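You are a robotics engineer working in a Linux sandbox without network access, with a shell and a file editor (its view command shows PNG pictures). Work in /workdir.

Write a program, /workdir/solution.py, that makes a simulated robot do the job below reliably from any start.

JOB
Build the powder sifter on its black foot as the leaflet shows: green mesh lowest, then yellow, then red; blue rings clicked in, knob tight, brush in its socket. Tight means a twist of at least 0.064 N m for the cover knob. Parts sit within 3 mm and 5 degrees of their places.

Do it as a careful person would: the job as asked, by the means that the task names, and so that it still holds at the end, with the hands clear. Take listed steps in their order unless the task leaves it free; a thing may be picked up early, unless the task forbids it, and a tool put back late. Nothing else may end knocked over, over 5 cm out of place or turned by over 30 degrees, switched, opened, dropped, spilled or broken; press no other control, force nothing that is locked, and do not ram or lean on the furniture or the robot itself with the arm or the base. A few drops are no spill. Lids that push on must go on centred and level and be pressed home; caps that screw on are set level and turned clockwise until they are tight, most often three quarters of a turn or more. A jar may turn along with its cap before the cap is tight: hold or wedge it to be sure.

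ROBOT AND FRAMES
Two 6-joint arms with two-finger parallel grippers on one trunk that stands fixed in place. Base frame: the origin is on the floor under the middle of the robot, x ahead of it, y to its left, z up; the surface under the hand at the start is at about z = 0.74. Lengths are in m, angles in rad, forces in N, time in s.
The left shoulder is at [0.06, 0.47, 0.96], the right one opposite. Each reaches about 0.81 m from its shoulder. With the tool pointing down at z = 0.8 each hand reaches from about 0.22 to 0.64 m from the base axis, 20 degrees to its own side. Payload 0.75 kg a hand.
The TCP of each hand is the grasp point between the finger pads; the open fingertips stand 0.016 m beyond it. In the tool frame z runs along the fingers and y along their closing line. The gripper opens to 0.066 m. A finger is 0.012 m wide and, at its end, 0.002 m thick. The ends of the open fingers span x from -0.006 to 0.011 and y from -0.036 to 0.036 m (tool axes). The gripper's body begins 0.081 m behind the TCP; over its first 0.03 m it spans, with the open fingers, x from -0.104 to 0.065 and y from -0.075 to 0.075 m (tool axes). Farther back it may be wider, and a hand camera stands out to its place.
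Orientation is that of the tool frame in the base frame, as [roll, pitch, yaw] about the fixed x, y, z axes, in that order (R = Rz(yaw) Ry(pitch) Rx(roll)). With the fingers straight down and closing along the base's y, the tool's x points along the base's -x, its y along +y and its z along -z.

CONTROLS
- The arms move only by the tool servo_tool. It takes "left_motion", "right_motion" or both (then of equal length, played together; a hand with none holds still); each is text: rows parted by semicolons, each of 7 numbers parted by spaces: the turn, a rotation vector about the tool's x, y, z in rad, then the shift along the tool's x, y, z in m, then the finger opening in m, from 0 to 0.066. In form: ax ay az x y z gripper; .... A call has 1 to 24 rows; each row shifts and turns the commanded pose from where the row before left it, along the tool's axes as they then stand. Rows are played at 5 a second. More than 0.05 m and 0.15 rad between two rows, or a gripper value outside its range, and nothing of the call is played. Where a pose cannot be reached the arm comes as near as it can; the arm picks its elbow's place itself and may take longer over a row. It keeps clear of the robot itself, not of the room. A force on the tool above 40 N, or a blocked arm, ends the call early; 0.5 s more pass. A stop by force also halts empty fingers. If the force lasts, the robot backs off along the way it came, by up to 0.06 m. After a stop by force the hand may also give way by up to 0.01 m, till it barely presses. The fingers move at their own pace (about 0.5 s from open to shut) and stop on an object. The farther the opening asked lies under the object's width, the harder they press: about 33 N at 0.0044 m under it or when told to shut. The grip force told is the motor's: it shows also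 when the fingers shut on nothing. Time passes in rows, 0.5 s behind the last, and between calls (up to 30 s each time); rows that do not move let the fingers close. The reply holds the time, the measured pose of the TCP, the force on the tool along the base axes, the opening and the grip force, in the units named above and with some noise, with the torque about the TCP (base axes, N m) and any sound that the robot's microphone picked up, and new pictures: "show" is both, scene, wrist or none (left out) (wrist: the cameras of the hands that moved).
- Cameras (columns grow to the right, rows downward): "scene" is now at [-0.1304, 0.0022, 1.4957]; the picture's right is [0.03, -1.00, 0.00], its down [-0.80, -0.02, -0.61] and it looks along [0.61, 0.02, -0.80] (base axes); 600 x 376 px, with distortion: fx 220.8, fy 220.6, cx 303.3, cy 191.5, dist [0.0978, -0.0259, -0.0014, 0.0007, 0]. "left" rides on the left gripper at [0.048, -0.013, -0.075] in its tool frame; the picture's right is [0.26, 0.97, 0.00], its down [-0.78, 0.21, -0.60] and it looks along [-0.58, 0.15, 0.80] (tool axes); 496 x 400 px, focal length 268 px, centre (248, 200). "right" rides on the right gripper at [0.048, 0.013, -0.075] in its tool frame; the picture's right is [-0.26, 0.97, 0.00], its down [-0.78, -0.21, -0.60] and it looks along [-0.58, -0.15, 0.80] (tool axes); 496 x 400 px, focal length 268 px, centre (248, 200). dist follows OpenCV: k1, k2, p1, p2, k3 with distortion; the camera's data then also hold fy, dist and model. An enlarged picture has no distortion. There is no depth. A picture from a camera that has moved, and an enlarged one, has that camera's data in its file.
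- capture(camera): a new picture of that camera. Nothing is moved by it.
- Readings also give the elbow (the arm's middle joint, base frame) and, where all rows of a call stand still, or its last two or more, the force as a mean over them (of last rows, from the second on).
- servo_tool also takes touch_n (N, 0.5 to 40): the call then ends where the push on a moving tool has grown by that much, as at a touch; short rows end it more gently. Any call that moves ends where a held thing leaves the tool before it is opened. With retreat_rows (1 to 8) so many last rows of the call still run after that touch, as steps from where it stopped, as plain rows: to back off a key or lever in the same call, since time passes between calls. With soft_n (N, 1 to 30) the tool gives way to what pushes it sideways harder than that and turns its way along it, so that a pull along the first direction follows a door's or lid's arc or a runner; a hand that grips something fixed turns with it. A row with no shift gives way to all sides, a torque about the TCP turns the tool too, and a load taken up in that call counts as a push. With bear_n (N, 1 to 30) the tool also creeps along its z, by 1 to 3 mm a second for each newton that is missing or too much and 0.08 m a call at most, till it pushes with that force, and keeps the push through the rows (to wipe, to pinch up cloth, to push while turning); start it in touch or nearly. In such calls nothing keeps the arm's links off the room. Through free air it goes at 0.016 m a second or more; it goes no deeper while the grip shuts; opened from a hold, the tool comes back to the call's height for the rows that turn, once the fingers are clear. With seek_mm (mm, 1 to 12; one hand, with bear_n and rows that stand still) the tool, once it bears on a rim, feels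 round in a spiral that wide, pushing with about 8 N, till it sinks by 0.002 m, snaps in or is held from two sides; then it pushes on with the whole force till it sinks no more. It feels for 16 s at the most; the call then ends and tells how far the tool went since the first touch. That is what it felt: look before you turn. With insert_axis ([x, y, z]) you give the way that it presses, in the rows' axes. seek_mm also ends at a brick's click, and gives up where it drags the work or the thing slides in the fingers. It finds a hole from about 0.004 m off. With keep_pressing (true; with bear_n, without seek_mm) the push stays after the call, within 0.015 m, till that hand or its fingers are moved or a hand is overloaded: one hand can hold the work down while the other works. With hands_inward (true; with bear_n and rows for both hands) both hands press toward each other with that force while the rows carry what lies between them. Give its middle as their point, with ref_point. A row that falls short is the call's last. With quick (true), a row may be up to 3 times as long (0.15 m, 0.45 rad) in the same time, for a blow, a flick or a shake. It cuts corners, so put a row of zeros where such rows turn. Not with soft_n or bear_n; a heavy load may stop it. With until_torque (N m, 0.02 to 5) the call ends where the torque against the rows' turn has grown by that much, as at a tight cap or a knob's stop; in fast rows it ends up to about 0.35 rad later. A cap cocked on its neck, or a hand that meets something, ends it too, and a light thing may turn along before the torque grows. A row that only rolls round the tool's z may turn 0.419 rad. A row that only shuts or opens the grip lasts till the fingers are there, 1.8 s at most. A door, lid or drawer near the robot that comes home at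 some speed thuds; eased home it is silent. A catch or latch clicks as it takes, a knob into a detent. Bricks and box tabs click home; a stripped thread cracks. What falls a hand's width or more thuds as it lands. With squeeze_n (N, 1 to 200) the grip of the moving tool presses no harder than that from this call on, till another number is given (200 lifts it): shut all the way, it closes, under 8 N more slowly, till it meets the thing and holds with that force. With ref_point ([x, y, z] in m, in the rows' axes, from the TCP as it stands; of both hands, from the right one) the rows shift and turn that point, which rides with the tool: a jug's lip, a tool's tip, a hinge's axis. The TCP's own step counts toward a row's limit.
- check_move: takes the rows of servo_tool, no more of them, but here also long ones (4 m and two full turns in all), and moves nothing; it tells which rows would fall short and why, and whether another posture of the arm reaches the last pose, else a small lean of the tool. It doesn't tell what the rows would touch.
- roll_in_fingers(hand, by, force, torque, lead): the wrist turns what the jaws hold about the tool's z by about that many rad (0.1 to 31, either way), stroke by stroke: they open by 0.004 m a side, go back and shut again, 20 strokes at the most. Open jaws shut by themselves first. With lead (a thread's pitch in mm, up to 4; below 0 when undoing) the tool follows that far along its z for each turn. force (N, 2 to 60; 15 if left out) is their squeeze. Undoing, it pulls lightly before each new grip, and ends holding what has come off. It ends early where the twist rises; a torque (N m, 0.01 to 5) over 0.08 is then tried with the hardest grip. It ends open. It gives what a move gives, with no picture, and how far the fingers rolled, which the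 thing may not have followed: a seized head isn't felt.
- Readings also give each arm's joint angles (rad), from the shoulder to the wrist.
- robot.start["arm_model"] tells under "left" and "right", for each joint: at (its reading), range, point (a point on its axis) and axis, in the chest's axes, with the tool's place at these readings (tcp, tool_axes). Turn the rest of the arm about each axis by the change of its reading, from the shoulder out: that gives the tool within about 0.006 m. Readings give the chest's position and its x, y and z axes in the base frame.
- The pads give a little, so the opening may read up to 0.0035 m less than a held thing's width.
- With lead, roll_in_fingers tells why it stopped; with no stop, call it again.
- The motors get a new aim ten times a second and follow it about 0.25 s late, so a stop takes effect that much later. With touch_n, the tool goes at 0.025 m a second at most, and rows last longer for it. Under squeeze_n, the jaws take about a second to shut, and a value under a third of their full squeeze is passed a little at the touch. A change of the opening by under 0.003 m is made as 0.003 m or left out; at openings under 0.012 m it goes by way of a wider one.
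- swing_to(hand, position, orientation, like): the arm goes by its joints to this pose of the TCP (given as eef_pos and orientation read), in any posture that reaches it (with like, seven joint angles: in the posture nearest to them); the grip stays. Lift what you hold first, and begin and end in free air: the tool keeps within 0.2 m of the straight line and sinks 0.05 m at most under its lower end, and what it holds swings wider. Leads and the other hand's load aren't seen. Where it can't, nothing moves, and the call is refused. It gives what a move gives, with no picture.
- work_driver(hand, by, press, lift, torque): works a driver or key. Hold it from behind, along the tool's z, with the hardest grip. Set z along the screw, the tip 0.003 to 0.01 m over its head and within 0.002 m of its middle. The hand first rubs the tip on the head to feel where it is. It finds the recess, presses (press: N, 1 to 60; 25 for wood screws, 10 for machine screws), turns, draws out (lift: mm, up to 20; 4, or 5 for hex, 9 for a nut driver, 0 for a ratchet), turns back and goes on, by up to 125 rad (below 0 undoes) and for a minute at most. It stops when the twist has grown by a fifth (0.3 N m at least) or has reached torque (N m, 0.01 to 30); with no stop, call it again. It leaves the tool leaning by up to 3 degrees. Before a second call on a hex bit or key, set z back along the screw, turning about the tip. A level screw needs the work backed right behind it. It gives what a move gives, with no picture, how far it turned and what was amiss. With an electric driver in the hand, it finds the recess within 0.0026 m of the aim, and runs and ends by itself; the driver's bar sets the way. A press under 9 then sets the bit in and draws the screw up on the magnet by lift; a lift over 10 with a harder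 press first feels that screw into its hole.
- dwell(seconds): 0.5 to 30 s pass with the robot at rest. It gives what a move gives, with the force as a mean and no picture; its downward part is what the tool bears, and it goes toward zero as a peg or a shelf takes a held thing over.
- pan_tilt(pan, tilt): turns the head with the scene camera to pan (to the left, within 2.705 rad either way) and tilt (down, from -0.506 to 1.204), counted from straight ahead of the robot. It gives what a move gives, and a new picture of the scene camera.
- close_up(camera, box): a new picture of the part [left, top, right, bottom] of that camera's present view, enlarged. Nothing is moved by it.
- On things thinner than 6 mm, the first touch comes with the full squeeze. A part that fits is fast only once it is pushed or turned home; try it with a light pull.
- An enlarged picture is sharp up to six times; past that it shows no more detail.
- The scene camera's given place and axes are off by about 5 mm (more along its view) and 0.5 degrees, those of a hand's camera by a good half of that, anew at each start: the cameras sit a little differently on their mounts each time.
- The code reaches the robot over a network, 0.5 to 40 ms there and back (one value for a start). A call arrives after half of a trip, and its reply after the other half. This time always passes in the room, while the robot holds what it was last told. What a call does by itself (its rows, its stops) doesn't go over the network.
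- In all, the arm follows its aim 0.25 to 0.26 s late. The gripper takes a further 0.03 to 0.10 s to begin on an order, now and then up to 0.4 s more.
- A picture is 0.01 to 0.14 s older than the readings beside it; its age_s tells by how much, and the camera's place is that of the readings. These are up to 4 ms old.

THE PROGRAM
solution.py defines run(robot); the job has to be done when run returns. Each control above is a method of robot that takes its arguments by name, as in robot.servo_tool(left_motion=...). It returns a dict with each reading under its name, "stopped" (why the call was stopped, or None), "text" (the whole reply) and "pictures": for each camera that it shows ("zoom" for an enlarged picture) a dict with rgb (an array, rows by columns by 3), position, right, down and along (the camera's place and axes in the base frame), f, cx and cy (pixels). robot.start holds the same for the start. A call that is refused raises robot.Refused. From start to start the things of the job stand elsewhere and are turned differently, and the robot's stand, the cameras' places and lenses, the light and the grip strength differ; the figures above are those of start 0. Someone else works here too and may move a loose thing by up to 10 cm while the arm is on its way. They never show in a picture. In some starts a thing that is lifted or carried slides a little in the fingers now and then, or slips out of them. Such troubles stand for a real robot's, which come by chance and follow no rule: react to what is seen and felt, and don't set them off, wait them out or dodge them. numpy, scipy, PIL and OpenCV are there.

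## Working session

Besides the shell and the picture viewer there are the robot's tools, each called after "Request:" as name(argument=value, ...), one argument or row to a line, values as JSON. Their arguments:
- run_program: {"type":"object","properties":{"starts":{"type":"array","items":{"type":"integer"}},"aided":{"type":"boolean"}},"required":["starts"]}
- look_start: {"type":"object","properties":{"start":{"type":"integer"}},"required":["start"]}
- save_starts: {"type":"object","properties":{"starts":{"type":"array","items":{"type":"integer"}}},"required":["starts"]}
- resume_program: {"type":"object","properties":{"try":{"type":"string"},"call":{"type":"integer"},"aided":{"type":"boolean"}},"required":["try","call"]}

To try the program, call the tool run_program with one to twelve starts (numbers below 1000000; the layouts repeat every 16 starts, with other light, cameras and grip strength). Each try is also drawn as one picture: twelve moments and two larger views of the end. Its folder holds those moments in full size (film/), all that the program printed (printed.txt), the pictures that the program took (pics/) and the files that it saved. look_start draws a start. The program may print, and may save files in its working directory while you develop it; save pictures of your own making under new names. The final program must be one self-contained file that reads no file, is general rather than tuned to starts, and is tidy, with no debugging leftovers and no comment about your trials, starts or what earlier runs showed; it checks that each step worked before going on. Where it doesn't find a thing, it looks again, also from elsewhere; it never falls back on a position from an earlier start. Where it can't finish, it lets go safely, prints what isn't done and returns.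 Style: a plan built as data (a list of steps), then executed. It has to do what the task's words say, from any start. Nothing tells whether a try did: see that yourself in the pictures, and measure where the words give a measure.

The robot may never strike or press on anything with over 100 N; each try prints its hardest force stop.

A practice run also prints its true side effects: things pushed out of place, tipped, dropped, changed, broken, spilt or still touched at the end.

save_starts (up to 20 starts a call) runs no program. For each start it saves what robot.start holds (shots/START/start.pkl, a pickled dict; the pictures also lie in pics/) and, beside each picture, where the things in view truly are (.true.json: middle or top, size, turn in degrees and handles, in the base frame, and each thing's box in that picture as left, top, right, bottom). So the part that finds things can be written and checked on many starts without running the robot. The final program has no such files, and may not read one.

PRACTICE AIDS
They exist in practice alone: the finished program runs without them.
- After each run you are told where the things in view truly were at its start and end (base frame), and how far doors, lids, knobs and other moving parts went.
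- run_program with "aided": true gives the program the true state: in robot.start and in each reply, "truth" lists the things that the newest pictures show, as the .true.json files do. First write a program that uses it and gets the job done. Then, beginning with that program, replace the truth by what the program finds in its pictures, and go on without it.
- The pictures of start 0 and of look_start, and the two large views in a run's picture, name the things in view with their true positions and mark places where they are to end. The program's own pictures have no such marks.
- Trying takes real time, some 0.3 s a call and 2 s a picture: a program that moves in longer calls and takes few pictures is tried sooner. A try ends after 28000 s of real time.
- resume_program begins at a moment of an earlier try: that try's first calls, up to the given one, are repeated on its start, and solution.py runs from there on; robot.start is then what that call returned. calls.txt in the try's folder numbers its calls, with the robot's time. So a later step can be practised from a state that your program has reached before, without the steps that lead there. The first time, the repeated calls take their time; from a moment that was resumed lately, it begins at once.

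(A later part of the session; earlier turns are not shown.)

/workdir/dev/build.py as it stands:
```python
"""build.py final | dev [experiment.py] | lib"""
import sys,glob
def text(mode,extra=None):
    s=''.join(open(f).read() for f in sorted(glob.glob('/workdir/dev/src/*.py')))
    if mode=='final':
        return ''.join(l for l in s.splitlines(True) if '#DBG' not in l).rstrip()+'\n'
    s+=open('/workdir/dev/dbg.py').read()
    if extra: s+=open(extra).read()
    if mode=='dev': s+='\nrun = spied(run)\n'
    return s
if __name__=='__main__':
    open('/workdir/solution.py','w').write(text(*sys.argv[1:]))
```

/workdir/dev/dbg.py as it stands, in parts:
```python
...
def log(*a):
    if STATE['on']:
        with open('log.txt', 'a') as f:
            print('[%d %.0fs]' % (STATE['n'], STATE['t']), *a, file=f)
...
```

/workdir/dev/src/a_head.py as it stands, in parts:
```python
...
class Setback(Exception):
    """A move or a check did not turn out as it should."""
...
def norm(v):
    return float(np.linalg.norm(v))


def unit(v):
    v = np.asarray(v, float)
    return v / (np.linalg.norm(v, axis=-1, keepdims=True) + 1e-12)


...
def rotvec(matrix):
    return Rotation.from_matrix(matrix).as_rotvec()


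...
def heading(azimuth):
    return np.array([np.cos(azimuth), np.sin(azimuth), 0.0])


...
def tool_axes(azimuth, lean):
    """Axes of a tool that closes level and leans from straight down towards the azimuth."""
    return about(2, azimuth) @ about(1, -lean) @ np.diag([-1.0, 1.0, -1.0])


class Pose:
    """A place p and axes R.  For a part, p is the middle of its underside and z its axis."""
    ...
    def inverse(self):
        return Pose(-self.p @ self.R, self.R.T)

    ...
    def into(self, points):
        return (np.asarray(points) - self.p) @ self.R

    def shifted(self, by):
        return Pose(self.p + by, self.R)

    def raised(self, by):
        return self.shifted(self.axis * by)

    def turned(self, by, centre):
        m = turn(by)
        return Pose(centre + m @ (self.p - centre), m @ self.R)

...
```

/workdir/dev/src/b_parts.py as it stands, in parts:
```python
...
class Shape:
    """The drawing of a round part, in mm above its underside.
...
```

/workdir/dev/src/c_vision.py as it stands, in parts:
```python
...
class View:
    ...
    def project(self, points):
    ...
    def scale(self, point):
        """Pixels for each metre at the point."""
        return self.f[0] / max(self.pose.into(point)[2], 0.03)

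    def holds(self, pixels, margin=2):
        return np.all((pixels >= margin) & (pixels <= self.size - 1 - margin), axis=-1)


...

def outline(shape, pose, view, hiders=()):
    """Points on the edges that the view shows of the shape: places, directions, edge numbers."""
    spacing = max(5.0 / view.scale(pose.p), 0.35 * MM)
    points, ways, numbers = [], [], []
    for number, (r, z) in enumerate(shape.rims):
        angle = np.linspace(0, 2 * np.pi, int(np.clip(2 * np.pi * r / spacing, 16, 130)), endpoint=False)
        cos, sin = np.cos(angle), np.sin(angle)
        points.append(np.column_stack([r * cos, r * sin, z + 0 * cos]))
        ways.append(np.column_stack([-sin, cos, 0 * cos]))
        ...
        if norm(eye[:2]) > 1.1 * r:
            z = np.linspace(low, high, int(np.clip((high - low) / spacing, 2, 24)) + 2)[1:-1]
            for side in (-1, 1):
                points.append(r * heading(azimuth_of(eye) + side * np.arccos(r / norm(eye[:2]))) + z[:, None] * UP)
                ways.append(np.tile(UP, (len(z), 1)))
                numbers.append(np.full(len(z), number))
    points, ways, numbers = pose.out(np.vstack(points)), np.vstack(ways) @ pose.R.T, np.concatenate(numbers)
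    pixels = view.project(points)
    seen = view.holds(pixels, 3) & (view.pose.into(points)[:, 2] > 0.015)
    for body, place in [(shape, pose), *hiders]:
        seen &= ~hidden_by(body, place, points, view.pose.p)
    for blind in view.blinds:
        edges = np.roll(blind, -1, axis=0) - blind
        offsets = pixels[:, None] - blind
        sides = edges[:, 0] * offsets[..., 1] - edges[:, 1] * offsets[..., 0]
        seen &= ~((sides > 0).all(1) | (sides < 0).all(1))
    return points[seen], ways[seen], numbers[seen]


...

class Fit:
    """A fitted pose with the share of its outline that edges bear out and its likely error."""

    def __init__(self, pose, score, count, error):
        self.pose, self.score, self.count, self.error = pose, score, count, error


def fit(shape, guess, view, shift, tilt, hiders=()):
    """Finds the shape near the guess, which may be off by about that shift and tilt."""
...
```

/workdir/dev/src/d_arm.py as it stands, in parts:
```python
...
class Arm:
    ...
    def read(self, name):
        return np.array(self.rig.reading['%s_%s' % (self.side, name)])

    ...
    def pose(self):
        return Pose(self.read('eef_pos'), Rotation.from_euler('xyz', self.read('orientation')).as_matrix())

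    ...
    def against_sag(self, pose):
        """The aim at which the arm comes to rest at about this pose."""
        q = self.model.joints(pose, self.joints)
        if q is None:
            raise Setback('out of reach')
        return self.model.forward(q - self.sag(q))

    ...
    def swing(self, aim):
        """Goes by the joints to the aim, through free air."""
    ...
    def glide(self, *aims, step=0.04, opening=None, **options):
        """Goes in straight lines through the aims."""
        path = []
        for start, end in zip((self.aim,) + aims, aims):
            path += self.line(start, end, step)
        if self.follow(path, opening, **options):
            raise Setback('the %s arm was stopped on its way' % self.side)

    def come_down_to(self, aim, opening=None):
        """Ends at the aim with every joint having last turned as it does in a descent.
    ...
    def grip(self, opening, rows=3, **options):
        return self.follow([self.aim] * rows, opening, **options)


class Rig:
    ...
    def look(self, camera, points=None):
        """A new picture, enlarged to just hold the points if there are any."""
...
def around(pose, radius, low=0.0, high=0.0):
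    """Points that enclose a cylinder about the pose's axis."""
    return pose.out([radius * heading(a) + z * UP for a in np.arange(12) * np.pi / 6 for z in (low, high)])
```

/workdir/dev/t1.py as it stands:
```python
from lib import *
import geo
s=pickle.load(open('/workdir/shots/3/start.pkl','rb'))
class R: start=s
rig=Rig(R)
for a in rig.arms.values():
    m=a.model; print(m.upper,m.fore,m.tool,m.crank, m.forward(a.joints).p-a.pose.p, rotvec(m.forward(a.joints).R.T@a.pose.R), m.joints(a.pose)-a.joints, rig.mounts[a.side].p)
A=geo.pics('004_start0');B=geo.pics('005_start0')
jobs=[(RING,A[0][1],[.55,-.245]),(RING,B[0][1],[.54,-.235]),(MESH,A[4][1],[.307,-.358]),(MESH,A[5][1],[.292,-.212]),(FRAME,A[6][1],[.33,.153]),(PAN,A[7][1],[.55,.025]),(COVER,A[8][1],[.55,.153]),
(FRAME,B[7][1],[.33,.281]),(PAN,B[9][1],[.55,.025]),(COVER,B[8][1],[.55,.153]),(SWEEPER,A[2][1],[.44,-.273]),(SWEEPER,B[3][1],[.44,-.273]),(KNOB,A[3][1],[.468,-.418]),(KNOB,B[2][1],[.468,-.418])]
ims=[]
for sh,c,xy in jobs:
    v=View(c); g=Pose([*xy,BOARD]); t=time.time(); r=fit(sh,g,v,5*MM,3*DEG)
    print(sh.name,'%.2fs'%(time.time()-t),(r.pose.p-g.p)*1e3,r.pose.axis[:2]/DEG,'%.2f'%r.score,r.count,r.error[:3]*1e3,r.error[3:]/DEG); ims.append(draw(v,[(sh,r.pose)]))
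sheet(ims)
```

View /workdir/pics/m.png

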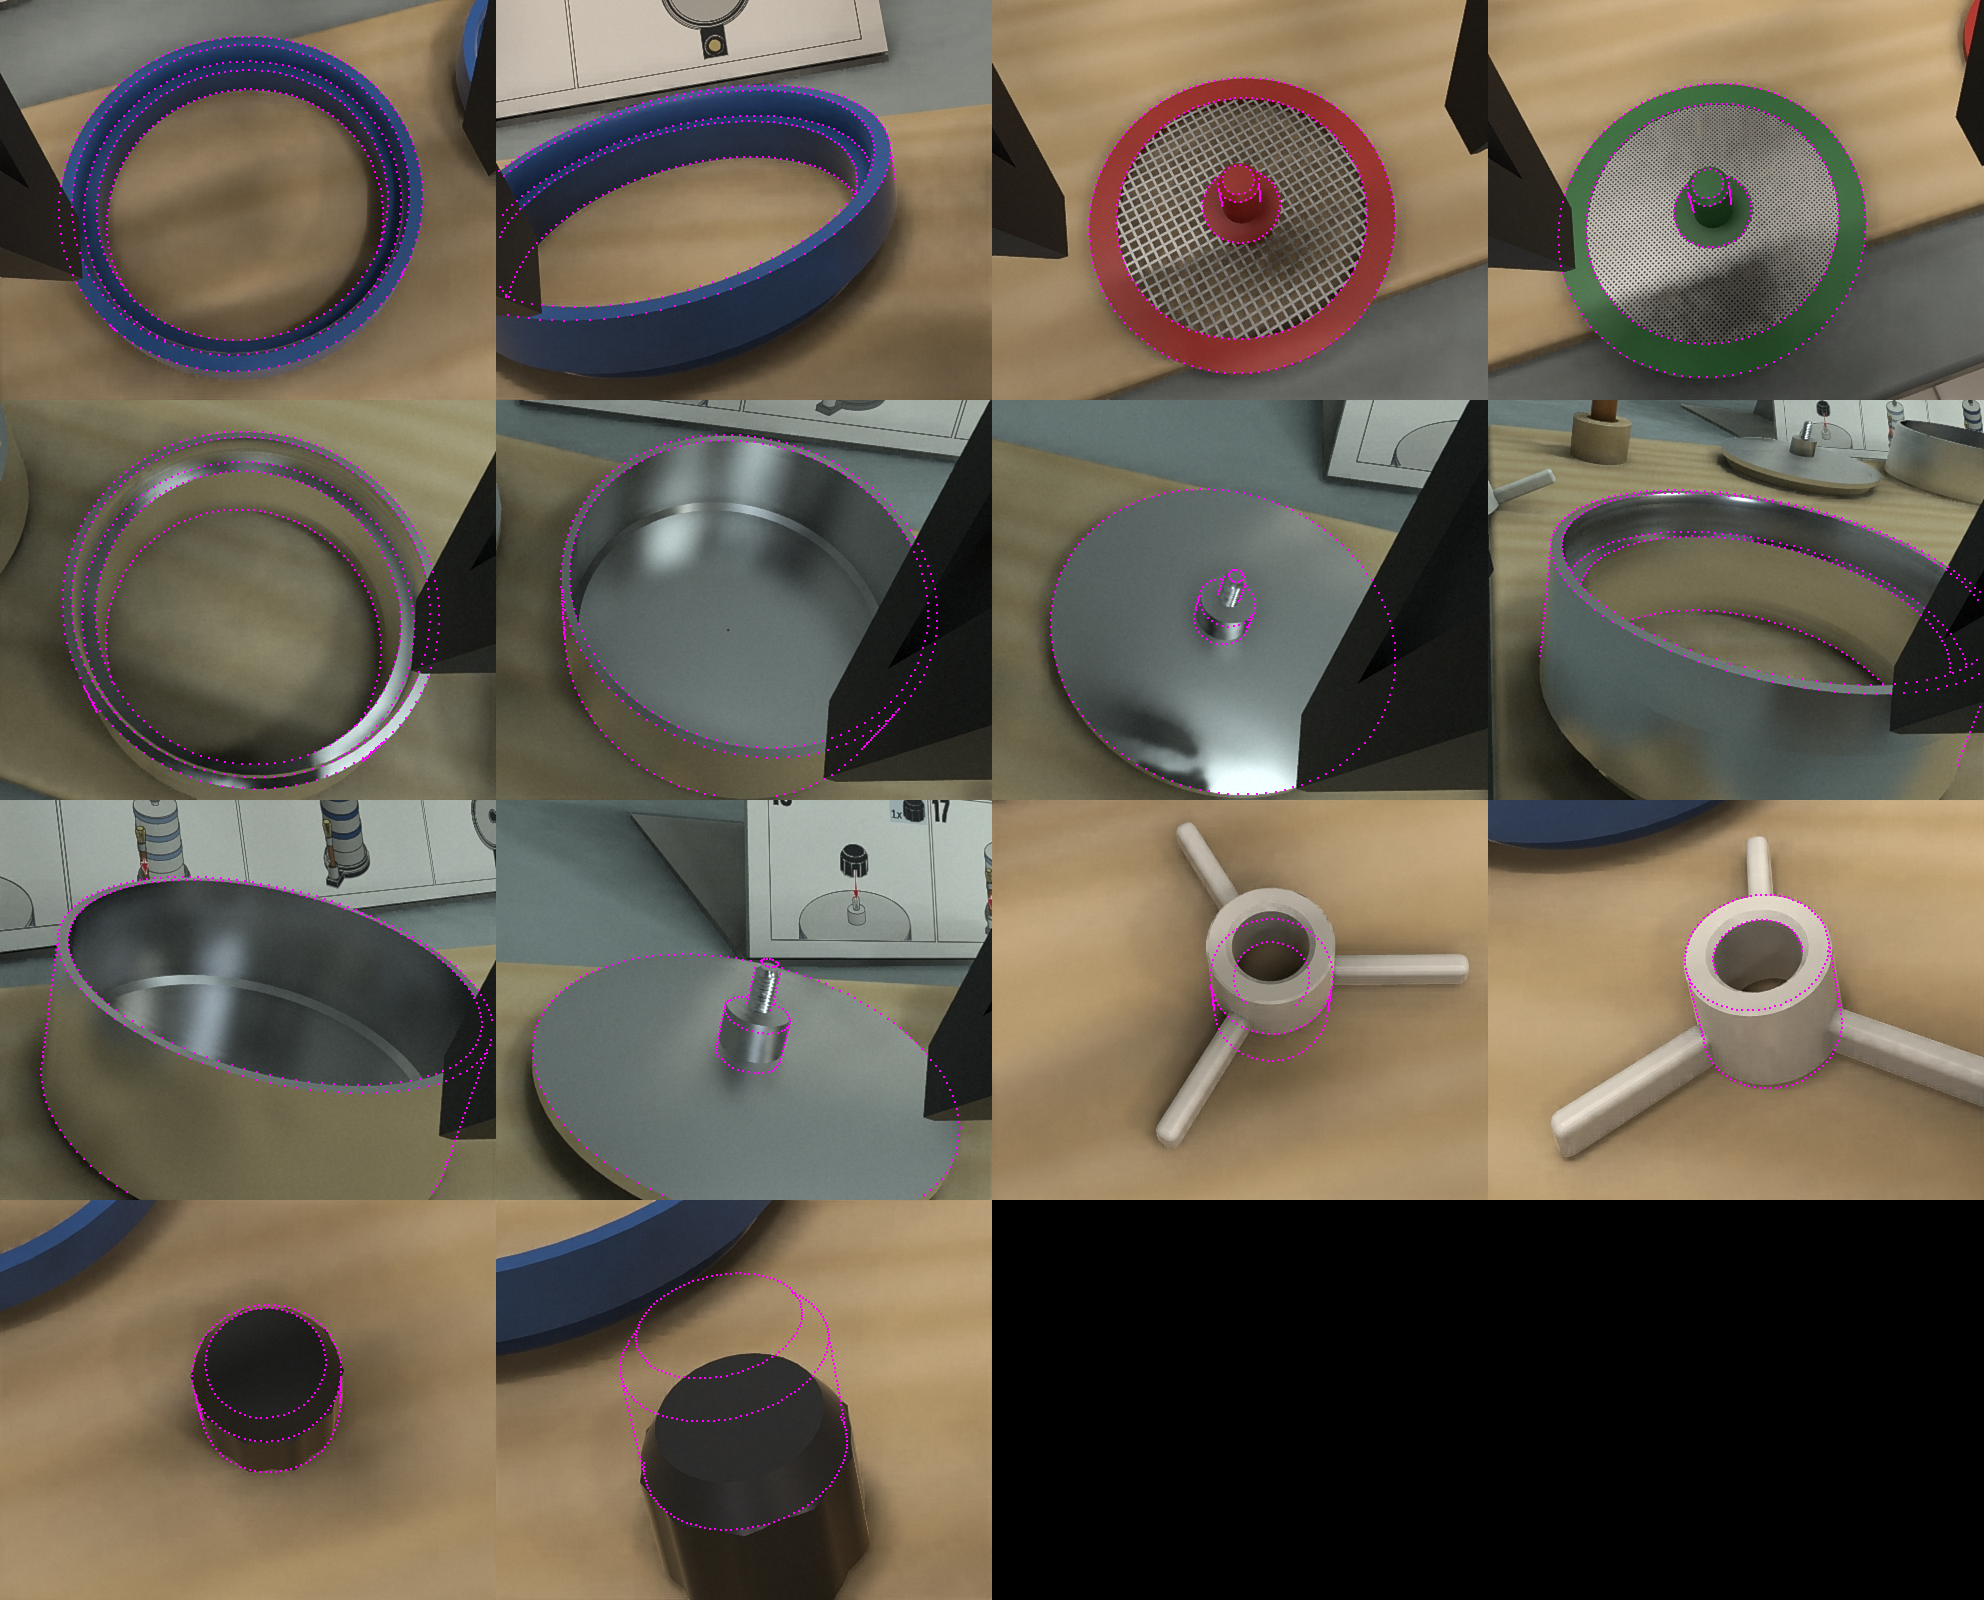

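```bash
cd /workdir; python3 - <<'EOF'
p='dev/src/c_vision.py'; s=open(p).read()
s=s.replace('''class Fit:
''','''def likely_places(shape, guess, view, reach, count):
    """Poses shifted across the line of sight, by up to reach, at which the outline best meets edges."""
    points, ways, _ = outline(shape, guess, view, anywhere=True)
    middle = guess.raised(shape.middle).p
    shrink = min(1.0, 1 / (view.scale(middle) * max(0.6 * MM, shape.radius / 45)))
    small = cv2.GaussianBlur(cv2.resize(view.tones, None, fx=shrink, fy=shrink, interpolation=cv2.INTER_AREA), (0, 0), 0.7)
    gx, gy = cv2.Sobel(small, cv2.CV_32F, 1, 0, ksize=1), cv2.Sobel(small, cv2.CV_32F, 0, 1, ksize=1)
    xx, xy, yy = (gx * gx).sum(-1), (gx * gy).sum(-1), (gy * gy).sum(-1)
    norming = xx + yy + 9 * max(np.median(xx + yy), 1e-5)
    span = int(np.ceil(reach * view.scale(middle) * shrink))
    pixels = (view.project(points) + 0.5) * shrink - 0.5
    along = unit(view.project(points + 1e-5 * ways) - view.project(points))
    pad = span + 1
    first, second = (np.pad(cv2.GaussianBlur(field / norming, (0, 0), 0.8), 2 * pad) for field in (yy - xx, -2 * xy))
    votes = np.zeros((2 * span + 1,) * 2, np.float32)
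    for (u, v), (a, b) in zip(np.rint(pixels).astype(int), along):
        if -pad < u < small.shape[1] + pad - 1 and -pad < v < small.shape[0] + pad - 1:
            window = np.s_[v + 2 * pad - span:v + 2 * pad + span + 1, u + 2 * pad - span:u + 2 * pad + span + 1]
            votes += (a * a - b * b) * first[window] + 2 * a * b * second[window]
    tops = np.argwhere(votes == cv2.dilate(votes, np.ones((9, 9), np.uint8)))
    tops = tops[np.argsort(-votes[tuple(tops.T)])[:count]]
    sight = unit(middle - view.pose.p)
    places = []
    for v, u in (tops - span) / shrink:
        shift = view.pose.R @ np.array([u, v, 0]) / view.scale(middle)
        places.append(guess.shifted(shift - sight * (shift @ sight)))
    return places


class Fit:
''')
s=s.replace("def outline(shape, pose, view, hiders=()):","def outline(shape, pose, view, hiders=(), anywhere=False):")
s=s.replace('''    seen = view.holds(pixels, 3) & (view.pose.into(points)[:, 2] > 0.015)
''','''    seen = (view.holds(pixels, 3) | anywhere) & (view.pose.into(points)[:, 2] > 0.015)
''').replace("    for blind in view.blinds:\n","    for blind in () if anywhere else view.blinds:\n")
s+='''
def find(shape, guess, view, reach, tilt, hiders=()):
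    """As fit, for a guess that may be far off."""
    middle = guess.raised(shape.middle).p
    sight = abs(unit(middle - view.pose.p))
    near = min(0.25 * shape.radius, 4 * MM)
    fits = []
    for place in likely_places(shape, guess, view, reach, 3):
        try:
            fits.append(fit(shape, place, view, near + sight * min(0.4 * reach, 5 * MM), tilt, hiders))
        except Setback:
            continue
    if not fits:
        raise Setback('the %s is out of sight' % shape.name)
    return max(fits, key=lambda found: found.score * np.sqrt(found.count))

'''
open(p,'w').write(s)
EOF
cd dev; sed -i 's/r=fit(sh,g,v,5\*MM,3\*DEG)/r=find(sh,g,v,20*MM,3*DEG)/' t1.py; python3 t1.py
cat > x2.py <<'EOF'
BRUSH = Shape('brush', [(0,6.5,0,65),(0,7.5,65,85),(0,11,85,119)], [(7.5,65),(7.5,85)], [(6.5,25,64),(7.5,66,84)], middle=70)
def grasp_pose(shape, part, az, lean, side):
    R = tool_axes(az, lean); h = heading(az)
    r, z, ahead = {'pan': (48.8, 16, 10), 'frame': (46.5, 10, 8), 'ring': (49.5, 15, 3), 'mesh': (0, 9, 3), 'sweeper': (0, 9.5, 2), 'cover': (0, 14, 2), 'knob': (0, 6.5, 3), 'brush': (0, 66, 10)}[shape.name]
    tip = side * r * MM * R[:, 1] + z * MM * UP + ahead * MM * h * np.tan(lean)
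    return part * Pose(tip - 0.016 * R[:, 2], R)
def look_pose(arm, R, target, dist=0.17, off=20*DEG):
    m = arm.rig.mounts[arm.side]
    sight = R @ np.array([-np.sin(off), 0, np.cos(off)])
    return Pose(target - dist * sight - R @ np.array([m.p[0], 0, m.p[2]]), R)
def pick(rig, side, shape, xy, az, lean, wall, opening):
    arm = rig.arms[side]; part = Pose([*xy, BOARD])
    g = grasp_pose(shape, part, az, lean, wall)
    lp = look_pose(arm, g.R, part.raised(shape.middle).p, 0.17 if shape is not BRUSH else 0.2)
    arm.swing(arm.against_sag(lp.shifted(0.05*UP)))
    arm.glide(arm.against_sag(lp), opening=WIDE)
    v = rig.look(side, around(part, shape.radius + 0.015, 0, shape.height))
    part = find(shape, part, v, 0.02, 3*DEG).pose
    up = 0.022 if shape is not BRUSH else 0.0
    g = grasp_pose(shape, part, az, lean, wall)
    arm.come_down_to(arm.against_sag(g.shifted(up*UP)))
    for i in range(3):
        v = rig.look(side, around(part, shape.radius + 0.006, 0, shape.height))
        part = find(shape, part, v, 0.007, 2*DEG).pose
        g = grasp_pose(shape, part, az, lean, wall)
        miss = g.p + up*UP - arm.pose.p; rot = rotvec(g.R @ arm.pose.R.T)
        log('miss', miss*1e3, rot/DEG, 'q', arm.joints)
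        if norm(miss[:2]) < 0.0012: break
        arm.come_down_to(arm.aim.turned(rot, arm.aim.p).shifted(miss))
    arm.grip(opening, 2)
    arm.glide(arm.aim.shifted((g.p - arm.pose.p)[2]*UP), step=0.006)
    log('at grasp', (arm.pose.p - g.p)*1e3, arm.read('wrist_force'))
    rig.look(side)
    arm.grip(0.0, 4); log('width', arm.width, arm.read('grip_force'), arm.read('wrist_force'))
    held = arm.pose.inverse() * part
    down = arm.aim
    arm.glide(arm.aim.shifted(0.04*UP), step=0.015); log('width', arm.width, arm.read('wrist_force'))
    v = rig.look(side)
    try: fit(shape, arm.pose * held, v, 2*MM, 4*DEG)
    except Setback as e: log(e)
    return held, down
def show(rig, side, shape, held, lean):
    arm, eye = rig.arms[side], rig.arms[OTHER[side]]
    s = 1 if side == 'left' else -1
    spot = np.array([0.44, 0.0, 0.95])
    R = tool_axes(-s*0.85, lean)
    arm.glide(arm.aim.shifted(0.08*UP))
    arm.swing(arm.against_sag(Pose(spot - R @ held.p, R)))
    part = arm.pose * held
    for below, z in ((0, 0.3*shape.height), (20*DEG, 0), (-35*DEG, shape.middle)):
        l = 45*DEG if below >= 0 else 20*DEG
        eye.swing(eye.against_sag(look_pose(eye, tool_axes(s*0.85, l), part.raised(z).p, 0.19, 90*DEG + below - l)))
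        v = rig.look(eye.side, around(part, shape.radius + 0.012, -0.01, shape.height + 0.01))
        v.note = shape.name
        try: find(shape, part, v, 0.015, 4*DEG)
        except Setback as e: log(e)
        if below == 0 and shape is FRAME: rig.look(eye.side, around(arm.pose, 0.05, -0.08, 0.02))
    eye.swing(Pose([0.3, -s*0.35, 1.0], tool_axes(0, 0)))
def run(robot):
    rig = Rig(robot)
    for side, s in (('left', 1), ('right', -1)):
        arm = rig.arms[side]
        arm.swing(Pose([0.3, s*0.35, 1.0], tool_axes(0, 0)))
    first = robot.start['pictures']['scene']['position'][0]
    T = {o['name'] + str(i): o for i, o in enumerate(robot.start['truth'])}
    def where(name, k=0): return [o['centre'][:2] for o in robot.start['truth'] if name in o['name'] and o['tilt'] == 0][k]
    n = int(abs(where('pan')[0] - 0.55) > 0.01) + 2 * int(abs(where('pan')[1] - 0.025) > 0.01)
    jobs = {0: [('left', FRAME, where('frame', 2), -0.3, 1, 0.03), ('left', COVER, where('cover'), -0.3, 0, 0.04), ('left', PAN, where('pan'), -0.7, 1, 0.03)],
            2: [('right', RING, where('ring'), 0.6, -1, 0.025), ('right', MESH, where('red'), 0.5, 0, 0.04), ('left', BRUSH, where('brush'), 0.3, 0, 0.05)],
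            1: [('right', KNOB, where('knob'), 0.6, 0, 0.05), ('left', SWEEPER, where('sweeper'), -0.2, 0, 0.04)]}[n]
    if n == 1:
        for side, s in (('left', 1), ('right', -1)):
            arm = rig.arms[side]
            arm.swing(Pose([0.44, -0.11+s*0.25, 0.87], tool_axes(-s*0.6, 0)))
            for w in (0.066, 0.045, 0.025, 0.012, 0.0):
                arm.grip(w); rig.look(side); rig.look(side, around(arm.pose, w/2 + 0.008, -0.012, 0.02))
            arm.grip(WIDE)
            arm.swing(Pose([0.3, s*0.35, 1.0], tool_axes(0, 0)))
    for side, shape, xy, az, wall, opening in jobs:
        arm = rig.arms[side]; lean = 35*DEG
        log('==', shape.name)
        held, down = pick(rig, side, shape, xy, az, lean, wall, opening)
        show(rig, side, shape, held, lean)
        arm.swing(down.shifted(0.1*UP)); arm.come_down_to(down.shifted(0.03*UP)); arm.glide(down.shifted(0.001*UP), step=0.008); arm.grip(opening)
        arm.glide(down.shifted(0.1*UP))
        arm.swing(Pose([0.3, 0.35 if side == 'left' else -0.35, 1.0], tool_axes(0, 0)))
EOF
python3 build.py dev x2.py
```

```text
0.3058621421490407 0.29999456661746393 0.19971745041432917 0.19607079007477973 [-0.0002 -0.0003 -0.    ] [-0.0009 -0.0007 -0.0004] [-0.0004 -0.0001  0.0001 -0.0011  0.0003  0.0001] [ 0.0486 -0.013  -0.0742]
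0.30585109121924026 0.3000155162654091 0.19972526129661192 0.19591148495630828 [ 0.0001 -0.0002 -0.0007] [-0.0006 -0.0016 -0.0006] [ 0.0009 -0.0003 -0.0018 -0.0011  0.0009  0.0001] [ 0.0487  0.0129 -0.0748]
ring 0.18s [3.0344 0.5293 1.9703] [-1.9669  2.1632] 0.52 598 [0.0421 0.0466 0.1168] [0.1275 0.1336]
ring 0.39s [-0.2335  2.5558  4.866 ] [-1.5414  1.3528] 0.51 416 [0.2958 0.0677 0.1477] [0.0632 0.0652]
mesh 0.21s [ 0.5503 -0.6377  3.0043] [-2.331   1.8387] 0.45 350 [0.0727 0.0472 0.1726] [0.2019 0.2087]
mesh 0.34s [1.1669 6.9977 2.7509] [-2.7388  0.8351] 0.50 350 [0.0846 0.042  0.1754] [0.1959 0.1966]
frame 0.15s [-3.4311 -0.1193  3.0178] [-1.109  -0.8694] 0.49 617 [0.0358 0.0417 0.1122] [0.108  0.1147]
pan 0.31s [-5.5247  2.5988  5.2872] [-1.307  -1.1509] 0.51 344 [0.0807 0.0596 0.1464] [0.1533 0.1173]
cover 0.19s [-6.4359  4.4423  4.274 ] [-0.8116 -1.3739] 0.39 218 [0.1943 0.0577 0.3778] [0.1926 0.2943]
frame 0.36s [-8.9213 -2.5108 -4.3151] [-0.4548 -0.5533] 0.48 454 [0.1544 0.0568 0.0721] [0.0525 0.0476]
pan 0.24s [-7.3151  1.5257 -2.4677] [-1.1927 -1.1568] 0.56 332 [0.1104 0.0655 0.0649] [0.0561 0.0526]
cover 0.18s [-7.6114 -0.3517 -2.4507] [-1.037  -1.4799] 0.42 214 [0.1541 0.0747 0.1257] [0.0942 0.1249]
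sweeper 0.17s [-1.1939 -5.3986 14.6038] [-4.3372  1.4629] 0.53 176 [0.1754 0.0571 0.3315] [0.3475 0.386 ]
sweeper 0.18s [-4.2715 -6.5006  8.4495] [-3.9882  0.2724] 0.48 198 [0.1837 0.0711 0.1995] [0.3261 0.2736]
knob 0.21s [ 0.7237 -4.3109  2.9882] [-1.5329  2.841 ] 0.45 230 [0.1419 0.0518 0.2813] [0.2879 0.3662]
knob 0.25s [-8.2531 -1.1897 -3.3733] [-0.9031  1.4713] 0.46 282 [0.1288 0.0354 0.1286] [0.1496 0.1949]
```

Request:
run_program(
  starts=[0,6,5],
  aided=true,
)

```text
start 0: the program ran to its end; ended at 59 s after 54 calls; force stops 0; side effects: none; picture: runs/008_start0/film.png
truly, at the start (base frame, m): sifter pan middle [0.55, 0.025, 0.77], turned -90.0 degrees; sifter frame middle [0.33, 0.025, 0.77], turned -90.0 degrees; green fine mesh middle [0.292, -0.212, 0.763], turned 30.0 degrees; lump sweeper middle [0.293, -0.086, 0.759], turned 28.0 degrees; sifter frame middle [0.33, 0.153, 0.77], turned -90.0 degrees; yellow medium mesh middle [0.373, -0.529, 0.763], turned -6.0 degrees; lump sweeper middle [0.451, 0.353, 0.753], turned 150.0 degrees; sifter frame middle [0.33, 0.281, 0.77], turned -90.0 degrees; red coarse mesh middle [0.307, -0.358, 0.763], turned 102.0 degrees; lump sweeper middle [0.44, -0.273, 0.759], turned 133.0 degrees; sifter cover middle [0.55, 0.153, 0.769], turned -90.0 degrees; sieve brush middle [0.55, 0.281, 0.811], turned -90.0 degrees; blue clamp ring middle [0.55, -0.245, 0.762], turned -90.0 degrees; blue clamp ring middle [0.55, -0.373, 0.762], turned -90.0 degrees; blue clamp ring middle [0.586, -0.519, 0.762], turned -49.0 degrees; cover knob middle [0.468, -0.418, 0.761], turned -178.0 degrees
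truly, at the end (base frame, m): sifter pan middle [0.55, 0.025, 0.77], turned -90.0 degrees; sifter frame middle [0.33, 0.025, 0.77], turned -90.0 degrees; green fine mesh middle [0.292, -0.212, 0.763], turned 30.0 degrees; lump sweeper middle [0.293, -0.086, 0.759], turned 28.0 degrees; sifter frame middle [0.33, 0.153, 0.77], turned -90.0 degrees; yellow medium mesh middle [0.373, -0.529, 0.763], turned -6.0 degrees; lump sweeper middle [0.451, 0.353, 0.753], turned 150.0 degrees; sifter frame middle [0.329, 0.286, 0.77], turned -95.0 degrees; red coarse mesh middle [0.307, -0.358, 0.763], turned 102.0 degrees; lump sweeper middle [0.44, -0.273, 0.759], turned 132.0 degrees; sifter cover middle [0.536, 0.196, 0.769], turned -90.0 degrees; sieve brush middle [0.55, 0.281, 0.811], turned -90.0 degrees; blue clamp ring middle [0.55, -0.245, 0.762], turned -90.0 degrees; blue clamp ring middle [0.55, -0.373, 0.762], turned -90.0 degrees; blue clamp ring middle [0.586, -0.519, 0.762], turned -49.0 degrees; cover knob middle [0.468, -0.418, 0.761], turned -178.0 degrees
 0.19, 90*DEG + below - l)))
    ~~~~~~~~~^^^^^^^^^^^^^^^^^^^^^^^^^^^^^^^^^^^^^^^^^^^^^^^^^^^^^^^^^^^^^^^^^^^^^^^^^^^^^^^^^^^^^^^^^^^^^^^^^^^
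  File "solution.py", line 489, in swing
    stopped = self.rig.call('swing_to', hand=self.side, position=aim.p.tolist(),
                            orientation=Rotation.from_matrix(aim.R).as_euler('xyz').tolist(),
                            like=np.insert(q, 2, 0).tolist())
  File "solution.py", line 563, in call
    raise Setback('%s was refused: %s' % (control, refusal))
<run_path>.Setback: swing_to was refused: it found no way there; nothing moved

start 6: the program ran to its end; ended at 40 s after 37 calls; force stops 0; side effects: none; picture: runs/008_start6/film.png
truly, at the start (base frame, m): sifter pan middle [0.55, 0.125, 0.77], turned -90.0 degrees; sifter frame middle [0.303, 0.089, 0.77], turned 139.0 degrees; green fine mesh middle [0.278, -0.106, 0.763], turned -12.0 degrees; lump sweeper middle [0.44, 0.182, 0.759], turned -90.0 degrees; sifter frame middle [0.33, 0.253, 0.77], turned -90.0 degrees; yellow medium mesh middle [0.372, -0.438, 0.763], turned 10.0 degrees; lump sweeper middle [0.467, 0.415, 0.759], turned -177.0 degrees; sifter frame middle [0.339, 0.41, 0.77], turned 127.0 degrees; red coarse mesh middle [0.316, -0.252, 0.763], turned 91.0 degrees; lump sweeper middle [0.392, -0.134, 0.759], turned -32.0 degrees; sifter cover middle [0.558, 0.292, 0.769], turned 8.0 degrees; sieve brush middle [0.55, 0.381, 0.811], turned -90.0 degrees; blue clamp ring middle [0.55, -0.145, 0.762], turned -90.0 degrees; blue clamp ring middle [0.55, -0.273, 0.762], turned -90.0 degrees; blue clamp ring middle [0.526, -0.466, 0.76], turned 6.0 degrees; cover knob middle [0.431, -0.316, 0.761], turned 48.0 degrees
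truly, at the end (base frame, m): sifter pan middle [0.55, 0.125, 0.77], turned -90.0 degrees; sifter frame middle [0.303, 0.089, 0.77], turned 139.0 degrees; green fine mesh middle [0.278, -0.106, 0.763], turned -12.0 degrees; lump sweeper middle [0.44, 0.182, 0.759], turned -90.0 degrees; sifter frame middle [0.33, 0.253, 0.77], turned -90.0 degrees; yellow medium mesh middle [0.372, -0.438, 0.763], turned 10.0 degrees; lump sweeper middle [0.467, 0.415, 0.759], turned -177.0 degrees; sifter frame middle [0.339, 0.41, 0.77], turned 127.0 degrees; red coarse mesh middle [0.355, -0.299, 0.763], turned 88.0 degrees; lump sweeper middle [0.392, -0.134, 0.759], turned -32.0 degrees; sifter cover middle [0.558, 0.292, 0.769], turned 8.0 degrees; sieve brush middle [0.55, 0.381, 0.811], turned -90.0 degrees; blue clamp ring middle [0.552, -0.147, 0.762], turned -90.0 degrees; blue clamp ring middle [0.55, -0.273, 0.762], turned -90.0 degrees; blue clamp ring middle [0.526, -0.466, 0.76], turned 6.0 degrees; cover knob middle [0.431, -0.316, 0.761], turned 48.0 degrees
Traceback (most recent call last):
  File "solution.py", line 644, in run
    try: main(Spy(robot))
         ~~~~^^^^^^^^^^^^
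  File "solution.py", line 731, in run
    held, down = pick(rig, side, shape, xy, az, lean, wall, opening)
                 ~~~~^^^^^^^^^^^^^^^^^^^^^^^^^^^^^^^^^^^^^^^^^^^^^^^
  File "solution.py", line 678, in pick
    arm.come_down_to(arm.aim.turned(rot, arm.aim.p).shifted(miss))
    ~~~~~~~~~~~~~~~~^^^^^^^^^^^^^^^^^^^^^^^^^^^^^^^^^^^^^^^^^^^^^^
  File "solution.py", line 534, in come_down_to
    raise Setback('out of reach')
<run_path>.Setback: out of reach

start 5: the program ran to its end; ended at 3 s after 2 calls; force stops 0; side effects: none; picture: runs/008_start5/film.png
truly, at the start (base frame, m): sifter pan middle [0.6, 0.025, 0.77], turned -90.0 degrees; sifter frame middle [0.38, 0.025, 0.77], turned -90.0 degrees; green fine mesh middle [0.38, -0.245, 0.763], turned -90.0 degrees; lump sweeper middle [0.488, 0.173, 0.759], turned -93.0 degrees; sifter frame middle [0.338, 0.19, 0.77], turned -38.0 degrees; yellow medium mesh middle [0.416, -0.542, 0.763], turned 176.0 degrees; lump sweeper middle [0.502, 0.339, 0.76], turned -128.0 degrees; sifter frame middle [0.339, 0.351, 0.766], turned -64.0 degrees; red coarse mesh middle [0.349, -0.388, 0.763], turned 9.0 degrees; lump sweeper middle [0.355, -0.136, 0.759], turned -72.0 degrees; sifter cover middle [0.609, 0.18, 0.769], turned 13.0 degrees; sieve brush middle [0.6, 0.281, 0.811], turned -90.0 degrees; blue clamp ring middle [0.6, -0.245, 0.762], turned -90.0 degrees; blue clamp ring middle [0.6, -0.373, 0.762], turned -90.0 degrees; blue clamp ring middle [0.663, -0.564, 0.757], turned 40.0 degrees; cover knob middle [0.464, -0.396, 0.761], turned -46.0 degrees
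truly, at the end (base frame, m): sifter pan middle [0.6, 0.025, 0.77], turned -90.0 degrees; sifter frame middle [0.38, 0.025, 0.77], turned -90.0 degrees; green fine mesh middle [0.38, -0.245, 0.763], turned -90.0 degrees; lump sweeper middle [0.488, 0.173, 0.759], turned -93.0 degrees; sifter frame middle [0.338, 0.19, 0.77], turned -38.0 degrees; yellow medium mesh middle [0.416, -0.542, 0.763], turned 176.0 degrees; lump sweeper middle [0.502, 0.339, 0.76], turned -128.0 degrees; sifter frame middle [0.339, 0.351, 0.766], turned -64.0 degrees; red coarse mesh middle [0.349, -0.388, 0.763], turned 9.0 degrees; lump sweeper middle [0.355, -0.136, 0.759], turned -72.0 degrees; sifter cover middle [0.609, 0.18, 0.769], turned 13.0 degrees; sieve brush middle [0.6, 0.281, 0.811], turned -90.0 degrees; blue clamp ring middle [0.6, -0.245, 0.762], turned -90.0 degrees; blue clamp ring middle [0.6, -0.373, 0.762], turned -90.0 degrees; blue clamp ring middle [0.663, -0.564, 0.757], turned 40.0 degrees; cover knob middle [0.464, -0.396, 0.761], turned -46.0 degrees
         ~~~~^^^^^^^^^^^^
  File "solution.py", line 717, in run
    jobs = {0: [('left', FRAME, where('frame', 2), -0.3, 1, 0.03), ('left', COVER, where('cover'), -0.3, 0, 0.04), ('left', PAN, where('pan'), -0.7, 1, 0.03)],
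                                ~~~~~^^^^^^^^^^^^
  File "solution.py", line 715, in where
    def where(name, k=0): return [o['centre'][:2] for o in robot.start['truth'] if name in o['name'] and o['tilt'] == 0][k]
                                 ~~~~~~~~~~~~~~~~~~~~~~~~~~~~~~~~~~~~~~~~~~~~~~~~~~~~~~~~~~~~~~~~~~~~~~~~~~~~~~~~~~~~~~~^^^
IndexError: list index out of range
```

```bash
cd /workdir; ls; ls dev dev/src runs; wc -l dev/src/*.py dev/*.py
```

```text
dev
pics
runs
shots
solution.py
start0
dev:
build.py
dbg.py
geo.py
lib.py
mont.py
prof.pkl
prof.py
prof2.py
src
t1.py
x1.py
x2.py
x_base.py

dev/src:
a_head.py
b_parts.py
c_vision.py
d_arm.py

runs:
001_start0
003_start0
004_start0
005_start0
006_start0
007_start0
007_start10
007_start5
007_start8
008_start0
008_start5
008_start6
  119 dev/src/a_head.py
   32 dev/src/b_parts.py
  247 dev/src/c_vision.py
  199 dev/src/d_arm.py
   12 dev/build.py
   52 dev/dbg.py
   62 dev/geo.py
   25 dev/lib.py
   22 dev/mont.py
   26 dev/prof.py
   27 dev/prof2.py
   15 dev/t1.py
   28 dev/x1.py
   86 dev/x2.py
   56 dev/x_base.py
 1008 total
```

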